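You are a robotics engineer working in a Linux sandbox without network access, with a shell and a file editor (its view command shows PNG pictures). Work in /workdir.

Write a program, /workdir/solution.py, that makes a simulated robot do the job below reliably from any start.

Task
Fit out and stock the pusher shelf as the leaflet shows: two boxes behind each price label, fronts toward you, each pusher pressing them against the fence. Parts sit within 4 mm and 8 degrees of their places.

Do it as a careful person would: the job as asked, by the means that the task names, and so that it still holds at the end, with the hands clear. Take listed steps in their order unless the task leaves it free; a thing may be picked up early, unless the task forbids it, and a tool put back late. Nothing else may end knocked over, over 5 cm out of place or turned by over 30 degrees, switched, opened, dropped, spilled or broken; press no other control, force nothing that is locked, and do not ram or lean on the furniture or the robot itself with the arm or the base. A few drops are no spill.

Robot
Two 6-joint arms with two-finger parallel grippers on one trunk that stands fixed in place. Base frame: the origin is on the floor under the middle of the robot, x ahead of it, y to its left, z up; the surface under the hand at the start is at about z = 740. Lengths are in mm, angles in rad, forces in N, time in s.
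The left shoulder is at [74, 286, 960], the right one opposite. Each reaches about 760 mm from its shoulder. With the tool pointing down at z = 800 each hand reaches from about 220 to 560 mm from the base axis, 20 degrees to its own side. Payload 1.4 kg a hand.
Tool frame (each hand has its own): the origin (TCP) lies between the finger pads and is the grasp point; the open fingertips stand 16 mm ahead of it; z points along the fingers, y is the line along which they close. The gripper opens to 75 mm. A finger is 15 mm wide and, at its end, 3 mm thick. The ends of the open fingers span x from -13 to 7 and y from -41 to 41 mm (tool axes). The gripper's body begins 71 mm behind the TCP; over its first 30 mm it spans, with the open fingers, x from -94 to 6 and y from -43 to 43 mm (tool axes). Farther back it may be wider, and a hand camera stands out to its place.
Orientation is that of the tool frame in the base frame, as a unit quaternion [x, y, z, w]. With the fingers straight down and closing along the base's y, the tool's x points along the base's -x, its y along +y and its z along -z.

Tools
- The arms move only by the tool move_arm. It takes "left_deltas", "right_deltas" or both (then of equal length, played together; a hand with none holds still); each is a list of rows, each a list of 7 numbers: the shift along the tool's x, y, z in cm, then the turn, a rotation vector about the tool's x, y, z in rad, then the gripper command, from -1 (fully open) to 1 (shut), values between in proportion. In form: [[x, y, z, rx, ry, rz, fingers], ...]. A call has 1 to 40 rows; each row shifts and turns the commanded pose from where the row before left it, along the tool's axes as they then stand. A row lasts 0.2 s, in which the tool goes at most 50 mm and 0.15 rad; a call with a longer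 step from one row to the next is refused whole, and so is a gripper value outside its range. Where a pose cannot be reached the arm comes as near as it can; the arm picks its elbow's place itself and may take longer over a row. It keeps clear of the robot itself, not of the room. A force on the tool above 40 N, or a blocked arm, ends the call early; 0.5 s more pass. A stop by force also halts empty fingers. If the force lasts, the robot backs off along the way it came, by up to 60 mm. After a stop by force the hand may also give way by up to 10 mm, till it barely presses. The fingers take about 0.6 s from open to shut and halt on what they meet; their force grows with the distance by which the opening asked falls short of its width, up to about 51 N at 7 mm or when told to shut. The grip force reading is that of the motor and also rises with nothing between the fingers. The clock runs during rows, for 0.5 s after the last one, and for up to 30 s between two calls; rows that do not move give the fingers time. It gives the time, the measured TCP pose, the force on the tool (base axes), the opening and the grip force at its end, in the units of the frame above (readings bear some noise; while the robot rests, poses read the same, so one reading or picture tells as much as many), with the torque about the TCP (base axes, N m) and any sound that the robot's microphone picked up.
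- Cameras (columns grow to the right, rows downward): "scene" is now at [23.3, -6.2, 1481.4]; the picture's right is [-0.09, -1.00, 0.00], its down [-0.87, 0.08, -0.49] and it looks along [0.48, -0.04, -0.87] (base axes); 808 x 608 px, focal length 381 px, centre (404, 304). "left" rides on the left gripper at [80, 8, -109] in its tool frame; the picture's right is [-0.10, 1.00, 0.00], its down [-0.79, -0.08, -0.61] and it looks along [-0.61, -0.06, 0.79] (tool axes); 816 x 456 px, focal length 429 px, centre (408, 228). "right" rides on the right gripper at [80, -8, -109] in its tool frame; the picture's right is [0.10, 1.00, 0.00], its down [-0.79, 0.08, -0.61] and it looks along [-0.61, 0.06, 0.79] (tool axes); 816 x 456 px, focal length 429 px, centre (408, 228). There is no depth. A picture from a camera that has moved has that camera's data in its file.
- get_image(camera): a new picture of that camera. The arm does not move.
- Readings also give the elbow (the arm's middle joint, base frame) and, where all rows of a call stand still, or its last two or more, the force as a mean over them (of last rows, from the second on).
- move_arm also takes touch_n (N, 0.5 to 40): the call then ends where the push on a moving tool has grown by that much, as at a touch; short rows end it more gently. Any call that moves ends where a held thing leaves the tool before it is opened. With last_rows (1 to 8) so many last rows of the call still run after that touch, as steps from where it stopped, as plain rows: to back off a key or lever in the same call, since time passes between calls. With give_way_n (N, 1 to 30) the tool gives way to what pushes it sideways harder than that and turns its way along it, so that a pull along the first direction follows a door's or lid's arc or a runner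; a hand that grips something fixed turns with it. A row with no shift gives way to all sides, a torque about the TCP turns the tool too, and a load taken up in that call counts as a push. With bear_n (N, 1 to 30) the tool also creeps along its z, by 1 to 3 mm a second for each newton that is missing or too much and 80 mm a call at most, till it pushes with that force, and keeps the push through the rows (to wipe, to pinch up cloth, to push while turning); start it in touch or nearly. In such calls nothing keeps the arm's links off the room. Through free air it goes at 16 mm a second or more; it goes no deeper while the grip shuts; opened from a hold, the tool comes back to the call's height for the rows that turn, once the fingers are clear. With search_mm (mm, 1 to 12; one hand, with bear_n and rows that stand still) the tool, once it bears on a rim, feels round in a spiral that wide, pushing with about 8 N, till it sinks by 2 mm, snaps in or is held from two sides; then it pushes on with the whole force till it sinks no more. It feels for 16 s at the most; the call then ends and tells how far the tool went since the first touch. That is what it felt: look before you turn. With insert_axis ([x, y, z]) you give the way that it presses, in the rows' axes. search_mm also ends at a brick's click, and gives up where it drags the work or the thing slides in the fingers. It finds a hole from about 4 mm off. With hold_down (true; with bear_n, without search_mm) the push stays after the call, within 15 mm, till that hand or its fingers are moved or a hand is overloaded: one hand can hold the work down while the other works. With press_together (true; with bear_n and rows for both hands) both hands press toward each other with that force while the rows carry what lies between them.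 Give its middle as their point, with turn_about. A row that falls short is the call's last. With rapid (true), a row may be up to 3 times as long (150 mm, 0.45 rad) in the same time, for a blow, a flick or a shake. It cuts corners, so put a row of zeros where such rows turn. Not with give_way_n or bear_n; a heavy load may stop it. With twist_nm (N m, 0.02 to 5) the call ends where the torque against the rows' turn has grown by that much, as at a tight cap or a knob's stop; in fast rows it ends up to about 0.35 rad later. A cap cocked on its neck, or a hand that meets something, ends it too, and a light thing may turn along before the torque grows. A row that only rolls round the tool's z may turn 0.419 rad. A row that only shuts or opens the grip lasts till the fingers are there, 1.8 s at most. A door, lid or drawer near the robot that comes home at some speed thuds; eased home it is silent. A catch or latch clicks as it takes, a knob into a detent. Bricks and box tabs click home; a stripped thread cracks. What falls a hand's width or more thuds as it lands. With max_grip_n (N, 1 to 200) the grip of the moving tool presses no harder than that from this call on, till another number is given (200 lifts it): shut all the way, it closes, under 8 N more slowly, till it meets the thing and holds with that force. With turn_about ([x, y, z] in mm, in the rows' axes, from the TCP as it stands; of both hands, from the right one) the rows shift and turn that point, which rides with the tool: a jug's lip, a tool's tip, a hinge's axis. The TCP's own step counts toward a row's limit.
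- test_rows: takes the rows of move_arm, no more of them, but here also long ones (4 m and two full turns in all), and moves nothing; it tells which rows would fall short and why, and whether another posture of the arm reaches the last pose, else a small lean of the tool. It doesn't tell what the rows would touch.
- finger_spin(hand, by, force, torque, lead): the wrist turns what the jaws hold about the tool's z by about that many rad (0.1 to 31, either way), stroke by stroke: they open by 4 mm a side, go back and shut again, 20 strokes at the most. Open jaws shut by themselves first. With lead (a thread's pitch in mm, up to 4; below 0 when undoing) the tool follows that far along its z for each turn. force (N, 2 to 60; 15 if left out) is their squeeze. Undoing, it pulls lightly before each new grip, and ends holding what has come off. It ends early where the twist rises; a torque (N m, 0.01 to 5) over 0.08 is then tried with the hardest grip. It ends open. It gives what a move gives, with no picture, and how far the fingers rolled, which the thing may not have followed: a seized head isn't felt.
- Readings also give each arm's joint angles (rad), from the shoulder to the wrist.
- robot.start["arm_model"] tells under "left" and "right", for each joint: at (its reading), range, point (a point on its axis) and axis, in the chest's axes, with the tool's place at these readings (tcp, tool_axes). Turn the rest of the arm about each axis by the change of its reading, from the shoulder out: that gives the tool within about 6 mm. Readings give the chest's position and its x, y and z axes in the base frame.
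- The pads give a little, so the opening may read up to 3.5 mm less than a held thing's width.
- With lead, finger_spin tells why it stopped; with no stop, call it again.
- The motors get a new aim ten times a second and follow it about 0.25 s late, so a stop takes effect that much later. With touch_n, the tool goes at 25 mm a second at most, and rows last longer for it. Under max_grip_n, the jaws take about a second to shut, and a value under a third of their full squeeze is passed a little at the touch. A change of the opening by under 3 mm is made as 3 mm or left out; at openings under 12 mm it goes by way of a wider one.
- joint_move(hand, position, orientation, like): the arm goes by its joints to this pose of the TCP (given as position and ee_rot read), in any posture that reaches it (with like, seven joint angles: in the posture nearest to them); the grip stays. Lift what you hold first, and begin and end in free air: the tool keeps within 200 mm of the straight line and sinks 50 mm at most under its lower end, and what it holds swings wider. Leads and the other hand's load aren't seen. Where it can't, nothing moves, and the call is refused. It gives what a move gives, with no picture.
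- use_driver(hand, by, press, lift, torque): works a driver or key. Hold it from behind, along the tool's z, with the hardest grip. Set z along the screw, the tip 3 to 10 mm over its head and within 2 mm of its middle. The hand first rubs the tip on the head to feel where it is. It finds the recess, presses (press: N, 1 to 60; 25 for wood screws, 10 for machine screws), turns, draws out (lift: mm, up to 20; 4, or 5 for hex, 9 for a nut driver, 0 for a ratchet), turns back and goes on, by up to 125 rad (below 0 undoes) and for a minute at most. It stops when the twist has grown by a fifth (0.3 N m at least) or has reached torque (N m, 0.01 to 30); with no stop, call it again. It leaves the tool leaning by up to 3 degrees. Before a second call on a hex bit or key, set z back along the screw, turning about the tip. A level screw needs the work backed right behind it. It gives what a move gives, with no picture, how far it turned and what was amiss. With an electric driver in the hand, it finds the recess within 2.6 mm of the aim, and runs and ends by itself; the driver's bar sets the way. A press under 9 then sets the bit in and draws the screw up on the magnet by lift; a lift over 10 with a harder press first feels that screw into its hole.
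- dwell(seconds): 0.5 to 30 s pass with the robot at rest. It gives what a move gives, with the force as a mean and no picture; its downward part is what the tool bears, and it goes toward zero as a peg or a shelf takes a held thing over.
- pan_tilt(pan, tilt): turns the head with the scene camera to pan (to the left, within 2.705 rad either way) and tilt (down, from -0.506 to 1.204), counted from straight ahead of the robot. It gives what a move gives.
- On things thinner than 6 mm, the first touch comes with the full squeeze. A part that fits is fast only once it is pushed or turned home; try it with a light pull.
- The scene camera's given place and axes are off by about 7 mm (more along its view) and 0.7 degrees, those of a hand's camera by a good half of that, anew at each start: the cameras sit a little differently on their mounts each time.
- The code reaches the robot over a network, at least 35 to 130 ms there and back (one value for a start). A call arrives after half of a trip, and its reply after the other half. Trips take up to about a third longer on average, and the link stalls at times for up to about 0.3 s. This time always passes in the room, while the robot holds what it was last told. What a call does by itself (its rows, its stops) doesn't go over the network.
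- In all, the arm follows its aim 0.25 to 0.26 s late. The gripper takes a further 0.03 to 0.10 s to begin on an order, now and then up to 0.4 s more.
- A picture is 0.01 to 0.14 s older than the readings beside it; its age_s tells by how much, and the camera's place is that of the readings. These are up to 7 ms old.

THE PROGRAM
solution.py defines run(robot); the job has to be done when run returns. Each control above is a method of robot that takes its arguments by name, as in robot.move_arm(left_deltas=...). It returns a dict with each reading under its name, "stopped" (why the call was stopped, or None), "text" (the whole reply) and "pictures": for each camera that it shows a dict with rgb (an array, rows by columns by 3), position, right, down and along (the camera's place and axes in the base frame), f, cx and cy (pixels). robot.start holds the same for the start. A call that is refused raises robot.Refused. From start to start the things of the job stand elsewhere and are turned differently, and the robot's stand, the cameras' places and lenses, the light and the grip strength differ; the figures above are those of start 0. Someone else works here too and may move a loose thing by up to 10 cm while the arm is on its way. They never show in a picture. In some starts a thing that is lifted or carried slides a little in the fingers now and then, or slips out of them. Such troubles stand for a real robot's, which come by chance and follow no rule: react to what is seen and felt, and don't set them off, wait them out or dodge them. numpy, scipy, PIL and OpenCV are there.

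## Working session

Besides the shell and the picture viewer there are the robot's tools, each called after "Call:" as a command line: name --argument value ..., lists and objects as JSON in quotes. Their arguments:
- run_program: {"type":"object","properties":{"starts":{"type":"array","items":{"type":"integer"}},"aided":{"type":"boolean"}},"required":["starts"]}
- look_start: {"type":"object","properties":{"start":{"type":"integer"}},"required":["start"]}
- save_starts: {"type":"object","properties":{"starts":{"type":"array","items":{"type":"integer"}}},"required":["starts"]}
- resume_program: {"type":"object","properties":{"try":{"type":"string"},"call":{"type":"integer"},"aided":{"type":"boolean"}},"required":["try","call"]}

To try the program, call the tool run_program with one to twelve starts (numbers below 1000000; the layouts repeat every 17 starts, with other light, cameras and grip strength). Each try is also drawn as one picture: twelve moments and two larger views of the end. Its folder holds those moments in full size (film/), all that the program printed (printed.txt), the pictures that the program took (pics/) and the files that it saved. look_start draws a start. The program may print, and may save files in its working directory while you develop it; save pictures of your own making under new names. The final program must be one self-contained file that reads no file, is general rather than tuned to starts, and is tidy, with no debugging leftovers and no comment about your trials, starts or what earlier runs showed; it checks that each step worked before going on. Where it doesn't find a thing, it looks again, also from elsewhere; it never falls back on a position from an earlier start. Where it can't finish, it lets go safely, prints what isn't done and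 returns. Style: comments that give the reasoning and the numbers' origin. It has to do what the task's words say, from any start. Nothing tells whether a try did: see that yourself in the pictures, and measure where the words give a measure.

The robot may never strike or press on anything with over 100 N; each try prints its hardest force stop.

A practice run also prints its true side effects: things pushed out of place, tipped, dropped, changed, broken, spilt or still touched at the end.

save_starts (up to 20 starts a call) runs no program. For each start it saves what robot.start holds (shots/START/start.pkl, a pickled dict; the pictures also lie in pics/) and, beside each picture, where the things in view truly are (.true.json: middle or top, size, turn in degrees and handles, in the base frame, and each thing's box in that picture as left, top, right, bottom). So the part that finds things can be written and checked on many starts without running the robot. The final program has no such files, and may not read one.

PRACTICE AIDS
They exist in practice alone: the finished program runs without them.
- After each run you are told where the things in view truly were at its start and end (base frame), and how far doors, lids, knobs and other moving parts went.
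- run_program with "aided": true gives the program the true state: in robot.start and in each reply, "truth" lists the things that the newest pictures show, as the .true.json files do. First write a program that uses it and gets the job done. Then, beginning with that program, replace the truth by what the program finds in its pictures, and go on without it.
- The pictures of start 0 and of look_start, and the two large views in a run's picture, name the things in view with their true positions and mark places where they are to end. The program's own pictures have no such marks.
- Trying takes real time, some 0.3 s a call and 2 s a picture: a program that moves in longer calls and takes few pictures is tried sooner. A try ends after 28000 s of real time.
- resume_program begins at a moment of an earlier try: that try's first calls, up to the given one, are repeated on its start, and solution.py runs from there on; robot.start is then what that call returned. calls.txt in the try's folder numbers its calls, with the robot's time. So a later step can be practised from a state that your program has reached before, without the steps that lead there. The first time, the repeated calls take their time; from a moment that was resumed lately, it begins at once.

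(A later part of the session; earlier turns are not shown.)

```bash
cd /workdir; sed -n 1,410p src/g_job.py
```

```text
# ------------------------------------------------------------------ handling

PARK = np.array([-0.85, -0.2, 1.8, 1.2, np.pi / 2, 0])      # out of the head camera's view of the table

MASS = {"divider": 0.06, "fence": 0.1, "strip": 0.06, "rose": 0.1, "tea": 0.1, "plaster": 0.05}
FREE_SIGHT = (0, -0.27), (0.9, 0.25)            # middle and half size of a hand picture's part without fingers
SQUEEZE = {"rose": 30, "tea": 30, "plaster": 22}            # N; a plaster box caves in at about 37


class Entry:
    """The way of a held thing into its seat, one end first. Places are given by the foot of that
    leading end: along toward the end of its seat, aside and up, all from where it will rest."""

    def __init__(self, arm, seat):
        self.arm, self.seat = arm, seat
        self.rim, self.within, self.inward, self.pitch = SEATS[arm.held.kind]
        rooms = {}
        for self.end in (-1, 1):
            # The end on the camera's side is nearest to the wrist's axes and wanders least.
            rooms[self.end] = min(arm.room(self.at(-5, 0, self.rim + 4)), 0.12) + 0.01 * self.end * arm.grip[0, 0]
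        self.end = max(rooms, key=rooms.get)

    def at(self, along, aside, up, level=False, yaw=0):
        """The tool's pose."""
        tip = self.end * self.arm.held.shape.high[0]
        return (shift(z=up) @ self.seat @ shift(tip + along * self.end * self.inward, aside) @ turn(2, yaw * DEG)
                @ turn(1, 0 if level else self.end * self.pitch * DEG) @ shift(-tip) @ inv(self.arm.grip))

    def ends(self):
        """The places of the leading and of the trailing end."""
        thing = self.arm.held
        tips = np.outer([self.end, -self.end], [thing.shape.high[0], 0, 0])
        off = put(thing.T, tips) - put(self.seat, tips)
        return np.c_[(off @ self.seat[:3, :2]) * [self.end * self.inward, 1], off[:, 2]]

    def entered(self):
        """Whether each end is below the rim."""
        return self.ends()[:, 2] < self.within


class Worker:
    """The two arms at work in the world. One moves at a time; the other is parked."""

    def __init__(self, robot):
        self.robot, self.world = robot, None
        self.source = None                      # where the thing in hand was taken from the table
        self.arms = [Arm(robot, name) for name in SIDE]

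    # ---- getting about

    def outline(self, arm):
        """Points on the hand and on what it holds, in the tool's axes."""
        points = hand_points(round(arm.opening))
        return np.vstack([points, put(arm.grip, own_points(arm.held.kind))]) if arm.held else points

    def travel(self, arm, q):
        way = route(arm, q, self.outline(arm), Relief(self.world.solids(without=arm.held)), self.world.ground)
        check(way, "no clear way for the hand")
        if len(way) > 1:
            stopped = arm.swing(*way[:-1])
            check(not stopped, stopped)
        # The last course is a move of its own, so that it starts from where the arm has really got to.
        stopped = arm.swing(course(arm, arm.q, q))
        check(not stopped, stopped)

    def park(self, arms):
        for arm in arms:
            if np.abs(arm.q - PARK).max() > 0.15:
                self.travel(arm, PARK)

    def go(self, arm, T):
        self.park(other for other in self.arms if other is not arm)
        self.travel(arm, arm.joints_for(T))

    def glide(self, arm, *poses, step=15):
        stopped = arm.move(*poses, step=step)
        check(not stopped, stopped)

    def creep(self, arm, T, stages=3):
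        """A short move in stages, each of which takes back what friction has bent the last one by."""
        start = arm.T
        for k in range(stages):
            self.glide(arm, blend(start, T, (k + 1) / stages), step=5)

    # ---- looking with the hand

    def sight(self, arm, wanted=None, reach=9):
        """Take a hand picture and learn from it. The view's `found` tells each thing's match and
        number of points."""
        world, picture, best = self.world, arm.look(), None
        before = {t: t.T for t in world.things if t is not arm.held and t is not world.leaflet}
        if arm.held:
            arm.check_grip(picture)
        # A right fit rates about 0.6. One that rates less may have locked on the neighbours of the
        # shelf's many parallel lines, so a wider search follows.
        for wide in (False, True) if arm.calibrated else (True,):
            view = copy.copy(picture)
            for thing, T in before.items():
                thing.T, thing.C = T, None
            if wide:
                arm.place(view, doubt=25)
                pixels, rolls = (24, [0]) if arm.calibrated else (75, np.arange(-9, 10, 3))
                aim_camera(view, [*before], world.things, pixels, rolls)
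            view.found = world.refine(view, [*before], wanted, reach)
            match, counts = np.array(list(view.found.values())).T
            view.match = match @ counts / counts.sum() if counts.sum() > 80 else 0
            if not best or view.match > best.match + 0.05:
                best, after = view, {t: t.T for t in before}
            if view.match > 0.55 or counts.sum() < 150:
                break
        for thing, T in after.items():
            thing.T = T
        if best.match > MATCHED:
            arm.learn(best)
        if arm.held:
            arm.held.T = arm.T @ arm.grip
        return best

    def lookouts(self, arm, target, distances):
        """Tool poses, well above everything and within the table's width (there are walls beyond),
        from which the hand's camera sees the target."""
        T = looks_at(arm, target, distances)
        T = T[self.world.within(T[:, :3, 3], -400, 400, 560)]
        return T[Relief(self.world.solids()).gap(T, hand_points(75)[::3], WIDE) > 60]

    def nearer_arm(self, point):
        return self.arms[int(point[1] < 0)]

    def side_views(self, arm, thing):
        """Hand pictures of a thing, one after another, from about 35 degrees beside it and with as
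        much of it in sight as can be."""
        T = self.lookouts(arm, put(thing.T, thing.shape.high * [0, 0, 0.5]), (260, 330))
        cameras = T @ arm.mount
        eyes = put(inv(thing.T), cameras[:, :3, 3])
        costs = np.abs(np.abs(eyes[:, 1]) / np.linalg.norm(eyes, axis=1) - 0.6) + np.abs(eyes[:, 0]) / 1000
        costs += np.linalg.norm(arm.joints_for(T) - arm.q, axis=1) / 20
        points = put(thing.T, block(*np.linspace(thing.shape.low, thing.shape.high, 3).T))
        P = put_all(inv(cameras), points)
        costs += (np.abs(P[..., :2] / P[..., 2:] - FREE_SIGHT[0]) > FREE_SIGHT[1]).any(2).mean(1)
        others = [t for t in self.world.things if t is not thing]
        for k in np.argsort(costs)[:40]:
            depths = [t.shape.hit(put(inv(t.T), cameras[k, :3, 3]), (points - cameras[k, :3, 3]) @ t.T[:3, :3])[0]
                      for t in others]
            costs[k] += (np.min(depths, 0) < 1).mean() - 1
        for _ in range(min(len(T), 3)):
            k = costs.argmin()
            costs += 2 * (np.linalg.norm(eyes - eyes[k], axis=1) < 120)
            self.go(arm, T[k])
            yield self.sight(arm, None if thing.home else thing, 25)

    def inspect(self, thing):
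        """Confirm where a loose thing stands and which way it faces."""
        if not thing.on_shelf and self.world.within(thing.T[:3, 3], FENCE_X - 6, 167, 179):     # it has dropped there
            thing.T = shift(z=DECK if thing.item in LANES else FLOOR) @ thing.T
        for view in self.side_views(self.nearer_arm(thing.T[:3, 3]), thing):
            if thing.item == "strip":
                self.world.check_stance(view, thing)
            if view.found[thing][0] > MATCHED and self.world.check_front(view, thing):
                self.world.note_ground(thing)
                thing.inspected = True
                break
        return thing.inspected

    def search_around(self, point):
        """Look down on a point of the table with a hand's camera, for the parts that are missing."""
        arm = self.nearer_arm(point)
        T = self.lookouts(arm, point, (380, 440))
        if len(T):
            self.go(arm, T[(T @ arm.mount)[:, 2, 3].argmax()])
            self.world.find_missing(Finder(self.sight(arm).halved()))

    def account_for_parts(self):
        """Make sure of every loose part: one that is overlooked could be run into."""
        world = self.world
        places = list(put(world.shelf.T, block((-100, 120), (0, 230, -230, 440, -440), [0])))
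        for _ in range(40):
            unsure = [t for t in world.parts if not (t.home or t.inspected)]
            if unsure:
                thing = max(unsure, key=lambda t: t.T[1, 3])
                if not self.inspect(thing):
                    note("   NOT THERE", thing.kind, show(thing.T))
                    world.parts.remove(thing)
                    world.recall()
                    places.insert(0, thing.T[:3, 3])
            elif world.missing() and places:
                self.search_around(places.pop(0))
        check(not world.missing(), "not found standing on the table: " + ", ".join(world.missing()))

    def seated(self, arm, thing, seat):
        """Whether a part that has just been let go sits in its seat, the right way round."""
        shown = False
        for view in self.side_views(arm, thing):
            thing.T, shown = seat, shown or view.found[thing][0] > 0.5
            if verdict := seating(view, thing, self.world.things):
                return verdict > 0 and self.world.check_front(view, thing) >= 0
        return shown

    def calibrate(self, arm):
        """Look at the shelf from five postures, each as unlike the earlier ones as can be."""
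        T = self.lookouts(arm, put(self.world.shelf.T, np.array([40, 60 * arm.side, 20])), (280, 340))
        q = arm.joints_for(T)
        novelty, seen, matches = -np.linalg.norm(q - np.median(q, 0), axis=1), [], 0
        for k in range(5):
            seen.append(novelty.argmax())
            novelty = np.linalg.norm(q[:, None] - q[seen], axis=2).min(1)
            self.go(arm, T[seen[-1]])
            if k == 0:
                arm.find_fingers()
            matches += self.sight(arm).match > MATCHED
        arm.calibrated = matches >= 4
        if not arm.calibrated:
            arm.forget()
            raise Trouble(f"the {arm.name} hand's pictures don't fit the shelf")

    # ---- taking and leaving

    def take(self, arm, thing, grip, opening):
        arm.open_to(opening)
        for rise, least in ((2 * RISE, 0.2), (RISE, 0.32)):
            above, lean = hover(arm, thing.T @ grip.take, rise, astride=True)
            if np.isfinite(lean):
                self.go(arm, above)
                view = self.sight(arm, thing)
                check(view.found[thing][0] > least, f"the {thing.kind} is not where it was")
        T = thing.T @ grip.take
        arm.settle(hover(arm, T, RISE, astride=True)[0], 2, 1, 2)
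        self.glide(arm, T)
        arm.settle(T)
        note("   at grip", tw(inv(arm.T) @ T), arm.room(T))
        check(arm.miss(T)[0] < 5, "the fingers met something")
        arm.open_to(0, max_grip_n=SQUEEZE.get(thing.kind, 200))
        arm.play(arm.still(2))
        check(-3.5 < arm.opening - grip.width < 2.5 + grip.span - grip.width, "the fingers missed")
        # The pads centre the thing and turn it flat; in their own plane it stays where it was.
        short = twist(untwist(inv(T) @ arm.T) * [1, 0, 1, 0, 1, 0])
        arm.hold(thing, inv(grip.T @ short), grip.release)
        arm.load = MASS[thing.item]
        self.glide(arm, hover(arm, arm.T, RISE, astride=True)[0])
        if grip.slant:
            arm.hold(thing, inv(grip.held_at(arm.opening) @ short), grip.release)

    def let_go(self, arm, rest):
        """Leave the held thing, which will come to rest at this pose."""
        arm.relax()
        arm.held.T, arm.held, arm.load = rest, None, 0.0
        arm.open_to(arm.release)
        self.glide(arm, hover(arm, arm.T, RISE)[0], step=10)

    def bring(self, arm, stop):
        """Carry the held thing to above a stop, and see there how it sits in the fingers."""
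        for _ in range(3):
            grip = arm.grip
            self.go(arm, hover(arm, arm.tool_for(shift(stop.beyond) @ stop.T), stop.rise + RISE * arm.swung)[0])
            self.sight(arm)
            if arm.grip is grip or arm.swung:
                break

    def set_down(self, arm, stop):
        self.bring(arm, stop)
        T = arm.tool_for(stop.T)
        self.glide(arm, shift(z=6) @ T, step=10)
        arm.settle(shift(z=6) @ T, 1.5, 0.5, 2)
        self.glide(arm, shift(z=-9) @ T, step=4)
        rest = arm.T @ inv(T) @ stop.T
        self.let_go(arm, standing(*rest[:2, 3], yaw_of(rest)))

    def put_back(self, arm):
        """Set the held thing down on the table, if possible where it came from."""
        planner = Planner([arm], arm.held, self.world.solids(without=arm.held), self.world.ground)
        stop = planner.resting_place(arm, arm.tool_for(pose()), self.source)
        check(stop, "no place to set it down")
        self.set_down(arm, stop)

    def put_below(self, arm):
        """The last resort: lower the held thing onto whatever lies below it."""
        thing, relief = arm.held, Relief(self.world.solids(without=arm.held))
        arm.move(shift(z=-relief.gap(arm.T, self.outline(arm))) @ arm.T, step=8)
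        self.let_go(arm, standing(*thing.T[:2, 3], yaw_of(thing.T)))

    def seat_part(self, arm, stop):
        """Put a thin part in as a person would: one end first, pecking about until it drops below
        the rim; then along to the seat's end, which lines up the other end; then level."""
        entry, kind = Entry(arm, stop.T), arm.held.kind
        at, rim = entry.at, entry.rim
        asides = np.arange(-5, 5.1, 0.25)
        odds = np.exp(-0.5 * (asides / 1.8) ** 2)   # of the seat's lying there; it has 1.2 mm of play a side
        strays = [0]                            # by how much the joints' friction bends the way down
        for along in [-5] * 4 + [-8] * 6:
            aside = asides[gaussian_filter(odds, 3).argmax()] - np.mean(strays)
            self.glide(arm, at(along, aside, rim + 4), step=12)
            arm.settle(at(along, aside, rim + 4), 0.6, 0.2, 2)
            self.glide(arm, at(along, aside, min(rim - 15, -1)), step=5)
            note("peck", along, aside, entry.ends().ravel())
            if entry.entered()[0]:
                break
            odds[np.abs(asides - entry.ends()[0, 1]) < 1.1] *= 0.2
            strays.append(entry.ends()[0, 1] - aside)
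            arm.relax()
        check(entry.entered()[0], f"the {kind} did not find its way in")
        # The end stays pressed down meanwhile, or it climbs the wall that it is pushed against.
        # If it stops short of where the seat should end, it may only have stuck.
        along, aside, _ = entry.ends()[0]
        for _ in range(2):
            aim = max(along, 0) + 10
            self.glide(arm, at(aim, aside, min(rim - 12, 2)), step=4)
            note("slid", entry.ends().ravel())
            along = entry.ends()[0, 0]
            if 0.25 < along < aim - 5:
                break
        check(along < aim - 5, f"the {kind} did not meet the end of its seat")
        along += 2
        self.glide(arm, at(along, aside, -2, True), step=2)
        note("down", entry.ends().ravel())
        # If the other end has caught on the rim, work it in: along, to and fro sideways, and down.
        for _ in range(2):
            if entry.ends()[:, 2].max() > 3.5:
                self.glide(arm, *(at(along, aside, -3, True, yaw) for yaw in (1.5, -1.5, 0)), step=2)
                note("pushed", entry.ends().ravel())
        # With one end in a slot it can't fall over, and a look tells more about the other end than
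        # the readings do. The strip would fall off its rib, so it has to be in with both.
        _, asides, ups = entry.ends().T
        trailing = ups[1] < rim if entry.inward > 0 else entry.entered()[1] and abs(asides.mean()) < 4.5
        check(entry.entered()[0] and trailing, f"the {kind} did not go down")

    def watch(self, arm):
        """Look at the held thing, and tell whether the picture fits the shelf. To make up for a wide
        swing, the hand would have to lean onto its neighbours."""
        view = self.sight(arm)
        check(not arm.swung, f"the {arm.held.kind} has swung round in the fingers")
        return view.match > MATCHED

    def lower_box(self, arm, stop):
        """Lower a box between two dividers, which leave it 5 mm: one end first, then over to that
        side, level, and back to the middle. A box that catches turns in the fingers or bends the
        wrist back, neither of which the readings show, so the camera watches."""
        entry, kind, off = Entry(arm, stop.T), arm.held.kind, 0
        at, rim = entry.at, entry.rim
        for _ in range(4):
            # Any higher, the trailing end could get over the top of the next lane's box.
            self.glide(arm, at(off - 8, 0, rim + 6), step=12)
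            self.creep(arm, at(off - 8, 0, rim - 12))
            fitted = self.watch(arm)
            note("peck", off - 8, 0, entry.ends().ravel())
            if entry.entered()[0]:
                self.creep(arm, at(off + 3, 0, rim - 11), 2)
                self.creep(arm, at(off + 3, 0, rim - 15, True), 2)
                bent = fitted > self.watch(arm)
                note("levelled", entry.ends().ravel(), bent)
                if entry.entered().all() and not bent:
                    break
            off += 5 if entry.entered()[0] else -5
            arm.relax()
            self.glide(arm, shift(z=12) @ arm.T)
        else:
            raise Trouble(f"the {kind} box did not find its way in")
        self.creep(arm, at(off, 0, 10, True), 2)
        # Low down the arm reaches farther.
        T, relief = stop.ends @ inv(arm.grip), Relief(self.world.solids(without=arm.held))
        free = (arm.room(shift(z=10) @ T) > 0.05) & (relief.gap(T, hand_points(round(arm.opening))) > 0)
        if free.any():
            entry.seat = stop.ends[free.argmax()]
            self.glide(arm, at(off, 0, 9, True), step=6)
        arm.settle(at(off, 0, 7, True), 1, 0.5, 2)
        self.glide(arm, at(off, 0, -5, True), step=4)
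        self.watch(arm)
        note("down", entry.ends().ravel())
        check(entry.ends()[:, 2].max() < 8, f"the {kind} box did not go all the way down")

    def plan(self, things, goals):
        """The cheapest first carry toward a goal for any of these things: its planner, hand, grip and stop; or None."""
        world, least, best = self.world, np.inf, None
        for thing in things:
            planner = Planner(self.arms, thing, world.solids(without=thing), world.ground)
            leg = planner.first_leg(goals, least)
            if leg and leg[0] < least:
                least, best = leg[0], (planner, *leg[1:])
        return best

    def carry(self, kind, goals, home):
        """Bring a loose thing of this kind to one of the goals, or at least a stage nearer.
        One that lies askew on the shelf goes first."""
        spare = [t for t in self.world.parts if t.item == kind and not t.home]
        loose = [t for t in spare if t.kind == kind]
        leg = self.plan([t for t in loose if t.on_shelf] or loose, goals)
        if not leg:
            return self.rescue(min(spare, key=lambda t: t in loose))
        planner, arm, grip, stop = leg
        thing = planner.thing
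        note("leg", arm.name, kind, show(thing.T), show(grip.T), grip.slant, "goal" if stop in goals else "relay", show(stop.T))
        if not thing.on_shelf:
            self.source = thing.T
        try:
            self.take(arm, thing, grip, planner.opening(arm, grip)[0])
            if stop not in goals:
                return self.set_down(arm, stop)
            self.bring(arm, stop)
            check(not arm.swung, f"the {kind} has swung round in the fingers")
            if kind in LANES:
                self.lower_box(arm, stop)
                thing.home = home
                # One that leans toward the robot falls back on its foot.
                middle = put(thing.T, thing.shape.low * [0, 1, 0]) + thing.shape.high[1] * self.world.shelf.T[:3, 0]
                self.let_go(arm, standing(*middle[:2], yaw_of(stop.T), TABLE + DECK))
                match, _ = self.sight(arm, thing).found[thing]
                note("placed", tw(inv(stop.ends[0]) @ thing.T), match)
                check(match > 0.3, f"the {kind} box does not stand in its lane")
            else:
                self.seat_part(arm, stop)
```

```bash
cd /workdir; cat src/d_arm.py; sed -n 1,290p src/c_vision.py
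```

```text
# ------------------------------------------------------------------ the arms

class Trouble(Exception):
    """A step went wrong in a way that a fresh look and another try may mend."""


def check(condition, trouble):
    if not condition:
        raise Trouble(trouble)


class Arm:
    """One arm, steered by its true poses. Its errors are learnt with a Kalman filter: the seat of
    its base (6 numbers), joint offsets (6), sag per torque (6) and the camera's seat (6)."""

    SAG = np.array([0, 0.06, 0.12, 1.0, 1.0, 0]) * DEG          # usual values, per N m
    SCATTER = spread(0.5, 0.15)                                 # what the model leaves unexplained
    DRIFT = np.diag(np.r_[[0.4] * 3, np.zeros(6), [0.1 * DEG] * 3, np.zeros(12)] ** 2)   # with each swing

    def __init__(self, robot, name):
        self.robot, self.name, self.side = robot, name, SIDE[name]
        self.held, self.grip, self.likeness = None, None, None  # a thing, its pose in the tool, its looks
        self.gripped, self.release = 0.0, 0.0                   # the openings that hold it and let it go
        self.swung = False                                      # whether it hangs loosely in the fingers
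        self.load = 0.0                                         # kg
        self.mishaps = collections.Counter()                    # per grip, so that retries vary
        self.strain = np.zeros(6)                               # by how much moves have fallen short
        self.forget()
        self.take(robot.start)
        self.fingers = -1.0
        self.mount = inv(self.read) @ View(robot.start["pictures"][name]).given

    def forget(self):
        """Start from the errors that the robot's description leads one to expect."""
        self.calibrated = False
        self.x = np.r_[np.zeros(12), self.SAG, np.zeros(6)]
        self.P = np.diag(np.r_[[12] * 3, [0.7 * DEG] * 3, np.array([1, 1, 1, 3, 3, 3]) * DEG,
                               0.7 * self.SAG + 1e-5, 3, 3, 5, [0.3 * DEG] * 3] ** 2)

    def take(self, reply):
        """Note the readings. The joint angles tell the tool's turn more finely than ee_rot."""
        angles = np.delete(reply[self.name + "_joint angles"], 2)
        self.read = pose(reply[self.name + "_position"], links(self.side, angles)[3][:3, :3])
        self.q = solve_joints(self.side, self.read)
        self.opening = reply[self.name + "_gripper_width"]
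        self.stopped = reply["stopped"]

    def base(self, x):
        seat = shift(60, 300 * self.side, 900)
        return seat @ twist(x[:6]) @ inv(seat)

    def joint_errors(self, q, x):
        return x[6:12] + x[12:18] * gravity_torques(self.side, q, self.load)

    def true_links(self, q, x=None):
        x = self.x if x is None else x
        return [self.base(x) @ T for T in links(self.side, q + self.joint_errors(q, x))]

    @property
    def T(self):
        """The tool's true pose."""
        return self.true_links(self.q)[3]

    @property
    def camera_seat(self):
        return self.mount @ twist(self.x[18:])

    def joints_for(self, T):
        """The readings at which the tool is truly at T."""
        q = solve_joints(self.side, inv(self.base(self.x)) @ T)
        return q - self.joint_errors(q - self.x[6:12], self.x)

    def room(self, T):
        return joint_room(self.joints_for(T))

    def solids(self):
        """Rough hulls of the whole arm, for masking it in pictures."""
        *joints, tool = self.true_links(self.q)
        ball = block(*[(-48, 48)] * 3)
        balls = [put(T, ball) for T in joints + [tool @ shift(*-TCP)]]
        return ([np.vstack(balls[k:k + 2]) for k in range(3)]
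                + [put(tool, s) for s in hand_solids(self.opening)])

    # ---- learning

    def place(self, view, doubt=0):
        """Give a hand picture the pose and covariance that follow from what is known of the arm."""
        def camera(x):
            return self.true_links(q, x)[3] @ self.mount @ twist(x[18:])

        q = solve_joints(self.side, view.given @ inv(self.mount))
        view.T, view.P = camera(self.x), self.P + doubt * self.DRIFT
        view.slopes = np.array([untwist(inv(view.T) @ camera(self.x + d)) for d in 1e-5 * np.eye(24)]).T * 1e5
        view.C = view.slopes @ view.P @ view.slopes.T + self.SCATTER
        view.expected = view.T, view.C

    def look(self):
        view = View(self.robot.get_image(camera=self.name)["pictures"][self.name])
        self.place(view)
        tool = view.T @ inv(self.camera_seat)
        view.hidden = view.cover([put(tool, s) for s in hand_solids(self.opening)[:8]], 4)
        return view

    def learn(self, view):
        """Take over what a fit against the shelf has told about the camera's pose."""
        T0, C0 = view.expected
        gain = view.P @ view.slopes.T @ np.linalg.inv(C0)
        self.x = self.x + gain @ untwist(inv(T0) @ view.T)
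        self.P = view.P - gain @ (C0 - view.C) @ gain.T

    def find_fingers(self):
        """Learn the camera's seat from the fingers' outline."""
        view = self.look()
        view.hidden[:] = False
        view.hidden[335:] = True                # below this row the slides join the outline
        # The fingers are the darkest thing in sight; clipping the rest removes its edges.
        view.T = self.camera_seat
        inside = view.cover(finger_solids(self.opening)) & ~view.hidden
        view.image = np.minimum(view.image, 1.7 * np.percentile(view.image[inside], 60))
        fingers = Thing("fingers", pose(), shape=Shape(finger_solids(self.opening)))
        T0, view.C = view.T, self.P[18:, 18:].copy()
        C0 = view.C
        for widths in ((20, 14, 10, 7, 5, 3), (2, 1.2, 0.7)):
            # Wide rounds only bring the outline near; the covariance must not hold them back.
            view.C = C0 * (25 if widths[0] > 2 else 1)
            match = fit(view, [fingers], [fingers], widths, outline_only=True)[0][0]
        if match > 0.45:
            C = view.C + spread(0.2, 0.05)
            gain = self.P[:, 18:] @ np.linalg.inv(C0)
            self.x = self.x + gain @ untwist(inv(T0) @ view.T)
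            self.P = self.P - gain @ (C0 - C) @ gain.T
        note("   fingers", match)

    def hold(self, thing, grip, release):
        """Note that the fingers hold a thing at this pose in the tool, and how it looks there."""
        self.held, self.grip, self.release, self.gripped, self.swung = thing, grip, release, self.opening, False
        self.likeness = Likeness(self.look(), self.camera_seat, thing.shape, grip, self.opening)
        note("   bias", "opening", self.opening)

    def check_grip(self, view):
        """Follow a slide of the held thing, if it is larger than the scatter of what is seen."""
        likeness, seen = self.likeness.follow(view)
        corners = self.held.shape.corners
        moved = np.linalg.norm(put(seen, corners) - put(self.grip, corners), axis=1).max()
        note("   slide", tw(seen @ inv(self.likeness.grip))[[0, 2, 4]], moved, likeness)
        if likeness > 0.3 and moved > (1.5 if self.held.kind in LANES else 0.035 * corners.max()):
            self.grip = seen
        self.swung |= likeness < 0.3 or abs(self.turned()) > 12 * DEG
        self.held.T = self.T @ self.grip

    def turned(self):
        """The angle by which the held thing has turned between the pads."""
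        return untwist(self.grip @ inv(self.likeness.grip))[4]

    def tool_for(self, T):
        """The tool's pose that leaves the held thing at T. One that hangs loosely turns back by
        itself as it is set down."""
        return T @ inv(turn(1, -self.turned() * self.swung) @ self.grip)

    # ---- moving

    def rows_through(self, readings, step):
        """Rows that lead from the first reading through the others, at most `step` mm each."""
        rows, (at, *readings) = [], readings
        for T in readings:
            v = untwist(inv(at) @ T)
            n = int(max(np.linalg.norm(v[:3]) / step, np.linalg.norm(v[3:]) / 0.14)) + 1
            for k in range(n):
                along = twist(v * k / n)[:3, :3].T @ v[:3]
                rows.append([*(along / n / 10), *(v[3:] / n), self.fingers])
            at = T
        return rows

    def play(self, rows, **options):
        rows = [[float(number) for number in row] for row in rows]
        for k in range(0, len(rows), 40):
            self.take(self.robot.move_arm(**{self.name + "_deltas": rows[k:k + 40]}, **options))
            if thing := self.held:
                thing.T = self.T @ self.grip
                if self.opening < 0.5 * self.gripped:
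                    self.held, self.load = None, 0.0
                    thing.T = standing(*thing.T[:2, 3], yaw_of(thing.T))
                    thing.home, thing.inspected = None, False
                    raise Trouble(f"the {thing.kind} has slipped out of the fingers")
            if self.stopped:
                break
        return self.stopped

    def still(self, count=1):
        return [[0, 0, 0, 0, 0, 0, self.fingers]] * count

    def move(self, *poses, step=30, **options):
        """Straight moves through true poses. Returns why it stopped early, or None."""
        q = self.joints_for(np.array(poses))
        check(joint_room(q).min() > -0.02, "the way leads out of reach")
        readings = [self.read, *links(self.side, q)[3]]
        stopped = self.play(self.rows_through(readings, step), **options)
        self.strain = np.zeros(6) if stopped else self.strain + untwist(inv(self.read) @ readings[-1])
        return stopped

    def relax(self):
        """Take back what the moves since the last `settle` have fallen short by, so that the tool
        no longer presses on what stopped it."""
        self.play(self.rows_through([self.read, self.read @ twist(-self.strain)], 10))
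        self.strain = np.zeros(6)

    def swing(self, *courses):
        """Move through series of postures; with a load more slowly. The arm trails its aim by a
        quarter of a second, so it waits two rows at each corner lest it cut it."""
        readings, most = [self.read], np.array([42, 0.125]) * (0.6 if self.held else 1)     # mm and rad a row
        self.P = self.P + self.DRIFT
        for postures in courses:
            T = links(self.side, postures)[3]
            steps = np.linalg.norm(np.reshape([untwist(d) for d in inv(T[:-1]) @ T[1:]], (-1, 2, 3)), axis=2)
            rows = np.r_[0, (steps / most).max(1).cumsum()]
            marks = np.r_[np.linspace(0, rows[-1], int(rows[-1]) + 2)[1:], rows[-1], rows[-1]]
            readings += list(links(self.side, np.transpose([np.interp(marks, rows, q) for q in postures.T]))[3])
        return self.play(self.rows_through(readings[:-2], 49)) or self.rest()

    def rest(self):
        """Wait until the tool stands still: after a swing the joints may still be catching up."""
        for _ in range(6):
            before = self.read
            if self.play(self.still()) or np.abs(self.read - before).max() < 0.5:
                break
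            note("   RESTING", np.abs(self.read - before).max())
        return self.stopped

    def miss(self, T):
        """How far the tool is from T: mm and degrees."""
        v = untwist(inv(self.T) @ T)
        return np.linalg.norm(v[:3]), np.linalg.norm(v[3:]) / DEG

    def settle(self, T, mm=0.7, degrees=0.3, tries=4):
        """Friction leaves the tool short of its command; add the rest until it is there."""
        for _ in range(tries):
            if np.all(np.less(self.miss(T), (mm, degrees))) or self.move(T):
                break
        self.strain = np.zeros(6)

    def open_to(self, width, **options):
        self.fingers = float(np.clip(1 - width / 37.5, -1, 1))
        return self.play(self.still(2), **options)


# ------------------------------------------------------------------ matching edges in pictures

def sample(image, uv):
    """An image's values at an array of pixel places."""
    flat = uv.reshape(-1, 2).astype(np.float32)
    grid = np.resize(flat, (len(flat) // 1024 + 1, 1024, 2))    # remap limits its map's sides
    found = cv2.remap(image, grid, None, cv2.INTER_CUBIC, borderMode=cv2.BORDER_REPLICATE)
    return found.reshape(-1, image.shape[2])[:len(flat)].reshape(uv.shape[:-1] + image.shape[2:])


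class View:
    """A picture, its camera's pose T with covariance C, and a mask of what the robot hides."""

    def __init__(self, picture):
        self.rgb = picture["rgb"]
        self.image = cv2.GaussianBlur(self.rgb.astype(np.float32), (0, 0), 0.6)
        self.f, self.centre = picture["f"], np.array([picture["cx"], picture["cy"]]) - 0.5
        u, _, v = np.linalg.svd(np.array([picture[k] for k in ("right", "down", "along")]).T)
        self.given = pose(picture["position"], u @ v)
        self.T, self.C = self.given, spread(6, 0.6)
        self.size = np.array(self.rgb.shape[1::-1])
        self.hidden = np.zeros(self.rgb.shape[:2], bool)

    def halved(self):
        half = copy.copy(self)
        half.image = cv2.resize(self.image, None, fx=0.5, fy=0.5, interpolation=cv2.INTER_AREA)
        half.f, half.centre, half.size = self.f / 2, self.centre / 2 - 0.25, self.size // 2
        half.hidden = self.hidden[::2, ::2].copy()
        return half

    def pixels(self, points):
        P = put(inv(self.T), points)
        return self.centre + self.f * P[..., :2] / np.maximum(P[..., 2:], 1)

    def rays(self, uv):
        return np.c_[(uv - self.centre) / self.f, np.ones(len(uv))] @ self.T[:3, :3].T

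    def on_level(self, uv, z):
        rays = self.rays(uv)
        return self.T[:3, 3] + rays * ((z - self.T[2, 3]) / np.minimum(rays[:, 2:], -1e-3))

    def shows(self, uv):
        ok = (uv > 4).all(-1) & (uv < self.size - 5).all(-1)
        ok[ok] = ~self.hidden[uv[ok][:, 1].astype(int), uv[ok][:, 0].astype(int)]
        return ok

    def cover(self, solids, margin=0):
        """Mask of the pixels that convex solids (corners in base axes) cover."""
        mask = np.zeros(self.hidden.shape, np.uint8)
        for corners in solids:
            P = put(inv(self.T), corners)
            front, back = P[P[:, 2] >= 8], P[P[:, 2] < 8]
            if len(front):
                share = (front[:, None, 2:] - 8) / (front[:, None, 2:] - back[:, 2:])
                P = np.vstack([front, (front[:, None] + share * (back - front[:, None])).reshape(-1, 3)])
                uv = self.centre + self.f * P[:, :2] / P[:, 2:]
                cv2.fillConvexPoly(mask, cv2.convexHull(uv.round().astype(np.int32)), 1)
        return cv2.dilate(mask, np.ones((2 * margin + 1,) * 2)) > 0

    def cast(self, uv, things):
        """Depth, surface normal and surface number of what each pixel shows."""
        rays = self.rays(uv)
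        depth, normal, surface = np.full(len(uv), 1e5), np.zeros((len(uv), 3)), np.full(len(uv), -1)
        for k, thing in enumerate(things):
            R = thing.T[:3, :3]
            d, face = thing.shape.hit((self.T[:3, 3] - thing.T[:3, 3]) @ R, rays @ R)
            m = d < depth
            depth[m], normal[m] = d[m], thing.shape.planes[face[m], :3] @ R.T
            surface[m] = 2 * k + thing.shape.tint[face[m]]
        return depth, normal, surface

    def edges(self, thing, things, gap=6):
        """Points on the visible edges of a thing: edge number, place in the thing's axes,
        pixel, and the edge's normal in the picture (pointing outward on the outline)."""
        A, B = (thing.shape.corners[thing.shape.edges[:, k]] for k in (0, 1))
        M = inv(self.T) @ thing.T
        scale = self.f / np.maximum(put(M, (A + B) / 2)[:, 2], 100)
        count = np.clip(np.linalg.norm(B - A, axis=1) * scale / gap + 0.5, 0, 200).astype(int)
        edge = np.repeat(np.arange(len(count)), count)
        share = (np.arange(len(edge)) - np.repeat(np.cumsum(count) - count, count) + 0.5) / count[edge]
        X = A[edge] + (B - A)[edge] * share[:, None]
        P, along = put(M, X), (B - A)[edge] @ M[:3, :3].T
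        z = np.maximum(P[:, 2:], 1)
        uv = self.centre + self.f * P[:, :2] / z
        tangent = along[:, :2] - P[:, :2] / z * along[:, 2:]
        length = np.linalg.norm(tangent, axis=1, keepdims=True) + 1e-9
        n = tangent[:, ::-1] * [-1, 1] / length
        ok = (z[:, 0] > 30) & self.shows(uv) & ((length * self.f / z)[:, 0] > 4)
        edge, X, z, uv, n = edge[ok], X[ok], z[ok, 0], uv[ok], n[ok]
        # An edge shows where the rays just beside it meet different surfaces, one of them at it.
        (d1, n1, s1), (d2, n2, s2) = (self.cast(uv + k * n, things) for k in (-0.03, 0.03))
        ok = np.abs(np.minimum(d1, d2) - z) < 0.6 + 0.002 * z
        ok &= (s1 != s2) | ((n1 * n2).sum(1) < 0.95) | (np.abs(d1 - d2) > 4)
        n = n * np.where(d1 > d2, -1, 1)[:, None]
        twins = np.unique(np.c_[uv[ok] / 2, 2 * n[ok] ** 2].round(), axis=0, return_index=True)[1]
        ok = np.nonzero(ok)[0][np.sort(twins)]
        return edge[ok], X[ok], uv[ok], n[ok], np.abs(d1 - d2)[ok] > 1e4

    def steps(self, uv, n, reach):
        """Brightness steps along each normal: their offsets, and strengths from 0 to 1."""
        k = np.arange(-reach - 1.5, reach + 1.6, 0.5)
        line = uv[:, None] + k[:, None] * n[:, None]
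        beside = (n[:, ::-1] * [1, -1])[:, None]
        profile = sum(sample(self.image, line + a * beside) for a in (-3, -1.5, 0, 1.5, 3)) / 5
        # The root evens out light and shade; a change of hue counts more than one of brightness.
        root = 22 * np.sqrt(np.maximum(profile, 1))
        change = root[:, 2:] - root[:, :-2]
        slope = np.hypot(change.mean(2), 2.5 * change.std(2))
        a, b, c = slope[:, :-2], slope[:, 1:-1], slope[:, 2:]
        peak = (b > a) & (b >= c) & (b > 2)         # grain alone gives steps of about 1
        offset = k[2:-2] + 0.25 * peak * (a - c) / np.minimum(a - 2 * b + c, -1e-6)
        return offset, peak * b / (b + 5)

    def edge_field(self, blur):
        """Per pixel, the doubled direction of the brightness slope, saturating with its size."""
        root = np.sqrt(np.maximum(self.image, 0))
        gx, gy = (cv2.Sobel(root, cv2.CV_32F, *order) / 8 for order in ((1, 0), (0, 1)))
        xx, yy, xy = ((a * b).mean(2) for a, b in ((gx, gx), (gy, gy), (gx, gy)))
        field = np.dstack([xx - yy, 2 * xy]) / (xx + yy + 0.2 ** 2)[..., None]
        field[self.hidden] = 0
        return cv2.GaussianBlur(field, (0, 0), blur)


def doubled(n):
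    return np.stack([n[..., 0] ** 2 - n[..., 1] ** 2, 2 * n[..., 0] * n[..., 1]], -1)


def fit(view, used, things, widths=(4, 2.5, 1.5, 1, 0.7), outline_only=False, expected={}):
    """Move the camera and the loose things among `used`, as far as their covariances allow, until
    their edges lie on the picture's. Each round looks for steps within a narrower width (pixels).
    Updates poses and covariances; returns for each thing how well its edges match (0 to 1) and
    how many points of them show. `expected` holds poses to stay near, if not those to start from."""
    free = [view] + [t for t in used if t.C is not None]
    starts, size = [expected.get(b, b.T) for b in free], 6 * len(free)
    prior = np.zeros((size, size))
    for k, b in enumerate(free):
        prior[6 * k:6 * k + 6, 6 * k:6 * k + 6] = np.linalg.inv(b.C + spread(1e-3, 1e-4))
    for width in widths:
        parts = []
        for k, thing in enumerate(used):
            edge, X, uv, n, outline = view.edges(thing, things)
            if outline_only:
                edge, X, uv, n = edge[outline], X[outline], uv[outline], n[outline]
            M = inv(view.T) @ thing.T
            P = put(M, X)
            slope = view.f / P[:, 2:] * np.c_[n, -(n * P[:, :2]).sum(1) / P[:, 2]]
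            J = np.zeros((len(X), size))
            J[:, :6] = -np.c_[slope, np.cross(P, slope)]
            if thing.C is not None:
                at, own = 6 * free.index(thing), slope @ M[:3, :3]
                J[:, at:at + 6] = np.c_[own, np.cross(X, own)]
            # Points on one edge share their errors, so a long edge counts less than its points.
            trust = 1 / (2 + np.bincount(edge)[edge] / 10)
            parts.append((J, uv, n, trust, 2 * k + thing.shape.lengthwise[edge]))
        J, uv, n, trust, group = (np.concatenate(column) for column in zip(*parts))
        offset, strength = view.steps(uv, n, int(2 * width + 2))
        moved = np.concatenate([untwist(inv(T) @ b.T) for T, b in zip(starts, free)])
        x, each = np.zeros(size), np.arange(len(J))
        for _ in range(5):
            match = strength * np.exp(-0.5 * ((offset - (J @ x)[:, None]) / width) ** 2)
            best = match.argmax(1)
            weighted = J.T * (match[each, best] * trust / width ** 2)
            H = weighted @ J + prior
            x = np.linalg.solve(H, weighted @ offset[each, best] - prior @ moved)
        for k, b in enumerate(free):
            b.T = b.T @ twist(x[6 * k:6 * k + 6])
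    C = np.linalg.inv(H)
    for k, b in enumerate(free):
        b.C = C[6 * k:6 * k + 6, 6 * k:6 * k + 6]
    # A thing that lies off along its length still matches on its long edges, so they and the
    # others are rated apart. A group of very few points takes the rating of all.
    sums, counts = (np.bincount(group, w, 2 * len(used)).reshape(-1, 2) for w in (match[each, best], None))
    mean = sums.sum(1) / np.maximum(counts.sum(1), 1)
    return np.sqrt(((sums + 3 * mean[:, None]) / (counts + 3)).prod(1)), counts.sum(1)


def aim_camera(view, used, things, reach, rolls, tries=5):
    """Fit a camera whose pose is too uncertain for `fit` alone: slide the expected edges over the
    picture by up to `reach` pixels at several rolls, and refine the best few places."""
    found = [view.edges(t, things, 12) for t in used]
    X = np.vstack([put(t.T, f[1]) for t, f in zip(used, found)])
    direction = doubled(np.vstack([f[3] for f in found]))
    if len(X) < 10:
        return 0.0
    T0, C0, pad = view.T, view.C, reach + 80
    field = np.pad(view.edge_field(2.5), ((pad, pad), (pad, pad), (0, 0)))
    depth, places = np.median(put(inv(T0), X)[:, 2]), []
    for roll in rolls:
        view.T = T0 @ turn(2, roll * DEG)
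        at = view.pixels(X).round().astype(int).clip(-70, view.size + 70) + pad
        score = sum(field[v - reach:v + reach + 1:3, u - reach:u + reach + 1:3] @ d
                    for (u, v), d in zip(at, direction)).astype(np.float32)
        for j, i in np.argwhere(score == cv2.dilate(score, np.ones((3, 3)))):
            du, dv = (3 * i - reach) / view.f, (3 * j - reach) / view.f
            # The camera is off both in place and in direction; let each explain a part.
            step = np.r_[-0.3 * depth * du, -0.3 * depth * dv, 0, 0.65 * dv, -0.65 * du, 0]
            places.append((score[j, i], view.T @ twist(step)))
    results = []
    for _, T in sorted(places, key=lambda p: -p[0])[:tries]:
        view.T, view.C = T, C0
        match, counts = fit(view, used, things, (5, 3, 2, 1.2, 0.7))
        results.append((match @ counts / max(counts.sum(), len(X)), view.T))
    match, view.T = max(results, key=lambda r: r[0])
    view.C = C0
    return match


def locate(view, thing, things, mm, degrees, tries=3):
    """Find a thing near its pose, within so many mm and degrees on the level: score a grid of
    poses, and fit the best few. The camera stays. Returns the match and the number of points."""
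    T0, camera = thing.T, (view.T, view.C)
    _, X, _, n, _ = view.edges(thing, things, 8)
    if len(X) < 8:
        return 0.0, 0
    pixel = np.median(put(inv(view.T) @ T0, X)[:, 2]) / view.f
    step = max(2 * pixel, mm / 9)
    shifts = np.arange(-mm, mm + 0.1, step)
    angles = np.linspace(-degrees, degrees, 2 * int(degrees * DEG * thing.shape.high[0] / step) + 3) * DEG
    grid = np.meshgrid(shifts, shifts, angles, indexing="ij")
    poses = pose(T0[:3, 3]) @ standing(*grid, 0) @ pose(R=T0[:3, :3])
    uv = view.pixels(put_all(poses, X))
    u, v = np.moveaxis(uv.round().astype(int).clip(0, view.size - 1), -1, 0)
    score = (view.edge_field(0.6 * step / pixel)[v, u] * doubled(n)).sum(-1).mean(-1)
    score -= 0.02 * (grid[0] ** 2 + grid[1] ** 2) / mm ** 2
    peaks = np.flatnonzero(score == maximum_filter(score, 3))
    results = []
    for k in peaks[np.argsort(-score.flat[peaks])[:tries]]:
        thing.T, thing.C = poses.reshape(-1, 4, 4)[k], spread((mm / 2, mm / 2, 0), (0, 0, degrees / 2))
        view.T, view.C = camera
        match, counts = fit(view, [thing], things, (2.5, 1.5, 1, 0.7), expected={thing: T0})
        results.append((match[0] * min(1, counts[0] * 6 / (len(X) * 8)), counts[0], thing.T))
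    view.T, view.C = camera
    match, count, thing.T = max(results, key=lambda r: r[0])
    return match, count


class Likeness:
    """How a thing looks in the fingers as it is taken, to follow it if it slides. It is seen almost
    edge on and printed lines run close to its edges, which would mislead a fit of its shape.
    All poses are in the tool's axes."""

    BLURS = (4, 2, 0.8)
    FREEDOM = np.array([10, 0.5, 10, 0.5 * DEG, 10 * DEG, 0.5 * DEG])     # the pads leave it three ways to go

    def __init__(self, view, seat, shape, grip, opening):
        self.view, self.grip = view, grip
        view.T = seat
        view.hidden = view.cover(hand_solids(opening)[6:8], 4)
        grown = [put(grip, solid + 0.7 * np.sign(solid - solid.mean(0))) for solid in shape.solids]
        uv = 2.0 * np.random.default_rng(0).permutation(np.indices(view.size // 2).T.reshape(-1, 2))
        in_sight = [Thing("held", pose(), shape=Shape(solids)) for solids in (grown, finger_solids(opening))]
        depth, _, surface = view.cast(uv, in_sight)
        on = np.flatnonzero((surface == 0) & view.shows(uv))[:3000]
        self.points = seat[:3, 3] + view.rays(uv[on]) * depth[on, None]
        self.fields = self.fields_of(view)

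    def fields_of(self, view):
        view.hidden = self.view.hidden
        return [view.edge_field(blur) for blur in self.BLURS]

    def seen(self, field, slides, count=None):
        """For each slide, the field at the thing's points, as one vector of unit length."""
        values = sample(field, self.view.pixels(put_all(slides, self.points[:count]))).reshape(len(slides), -1)
        return values / (np.linalg.norm(values, axis=1, keepdims=True) + 1e-6)

    def polish(self, fields, slide):
        """Gauss-Newton steps toward the likest slide near this one. Returns its likeness and it."""
        u, nudges, pull = untwist(slide) / self.FREEDOM, np.tile([0.02, 0.2], 3), 0.06 ** 2
        for old, new in zip(self.fields[1:], fields[1:]):
            wanted = self.seen(old, pose()[None])[0]
            for _ in range(6):
                trials = u + np.vstack([np.zeros(6), np.diag(nudges), -np.diag(nudges)])
                values = self.seen(new, np.array([twist(v * self.FREEDOM) for v in trials]))
                J = (values[1:7] - values[7:]) / (2 * nudges[:, None])
                u = u + np.linalg.solve(J @ J.T + pull * np.eye(6), 1.3 * J @ (wanted - values[0]) - pull * u)
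        return values[0] @ wanted - pull / 2 * u @ u, twist(u * self.FREEDOM)

    def follow(self, view):
        """How alike the thing looks in a later picture (0 to 1), and its pose there."""
        fields, grid = self.fields_of(copy.copy(view)), np.mgrid[-12:13:2, -8:21:2, -44:45:2]
        slides = (shift(grid[0], 0, grid[1]) @ turn(1, grid[2] * DEG)).reshape(-1, 4, 4)
        wanted = self.seen(self.fields[0], pose()[None], 400)[0]
        score = in_parts(lambda part: self.seen(fields[0], part, 400) @ wanted, slides)
        score = score.reshape(grid.shape[1:]) - 0.001 * np.linalg.norm(grid, axis=0)
        peaks = np.flatnonzero(score == maximum_filter(score, 3))
        starts = [pose(), *slides[peaks[np.argsort(-score.flat[peaks])[:2]]]]
        likeness, slide = max((self.polish(fields, start) for start in starts), key=lambda r: r[0])
        return likeness, twist(untwist(slide) * [1, 0, 1, 0, 1, 0]) @ self.grip
```

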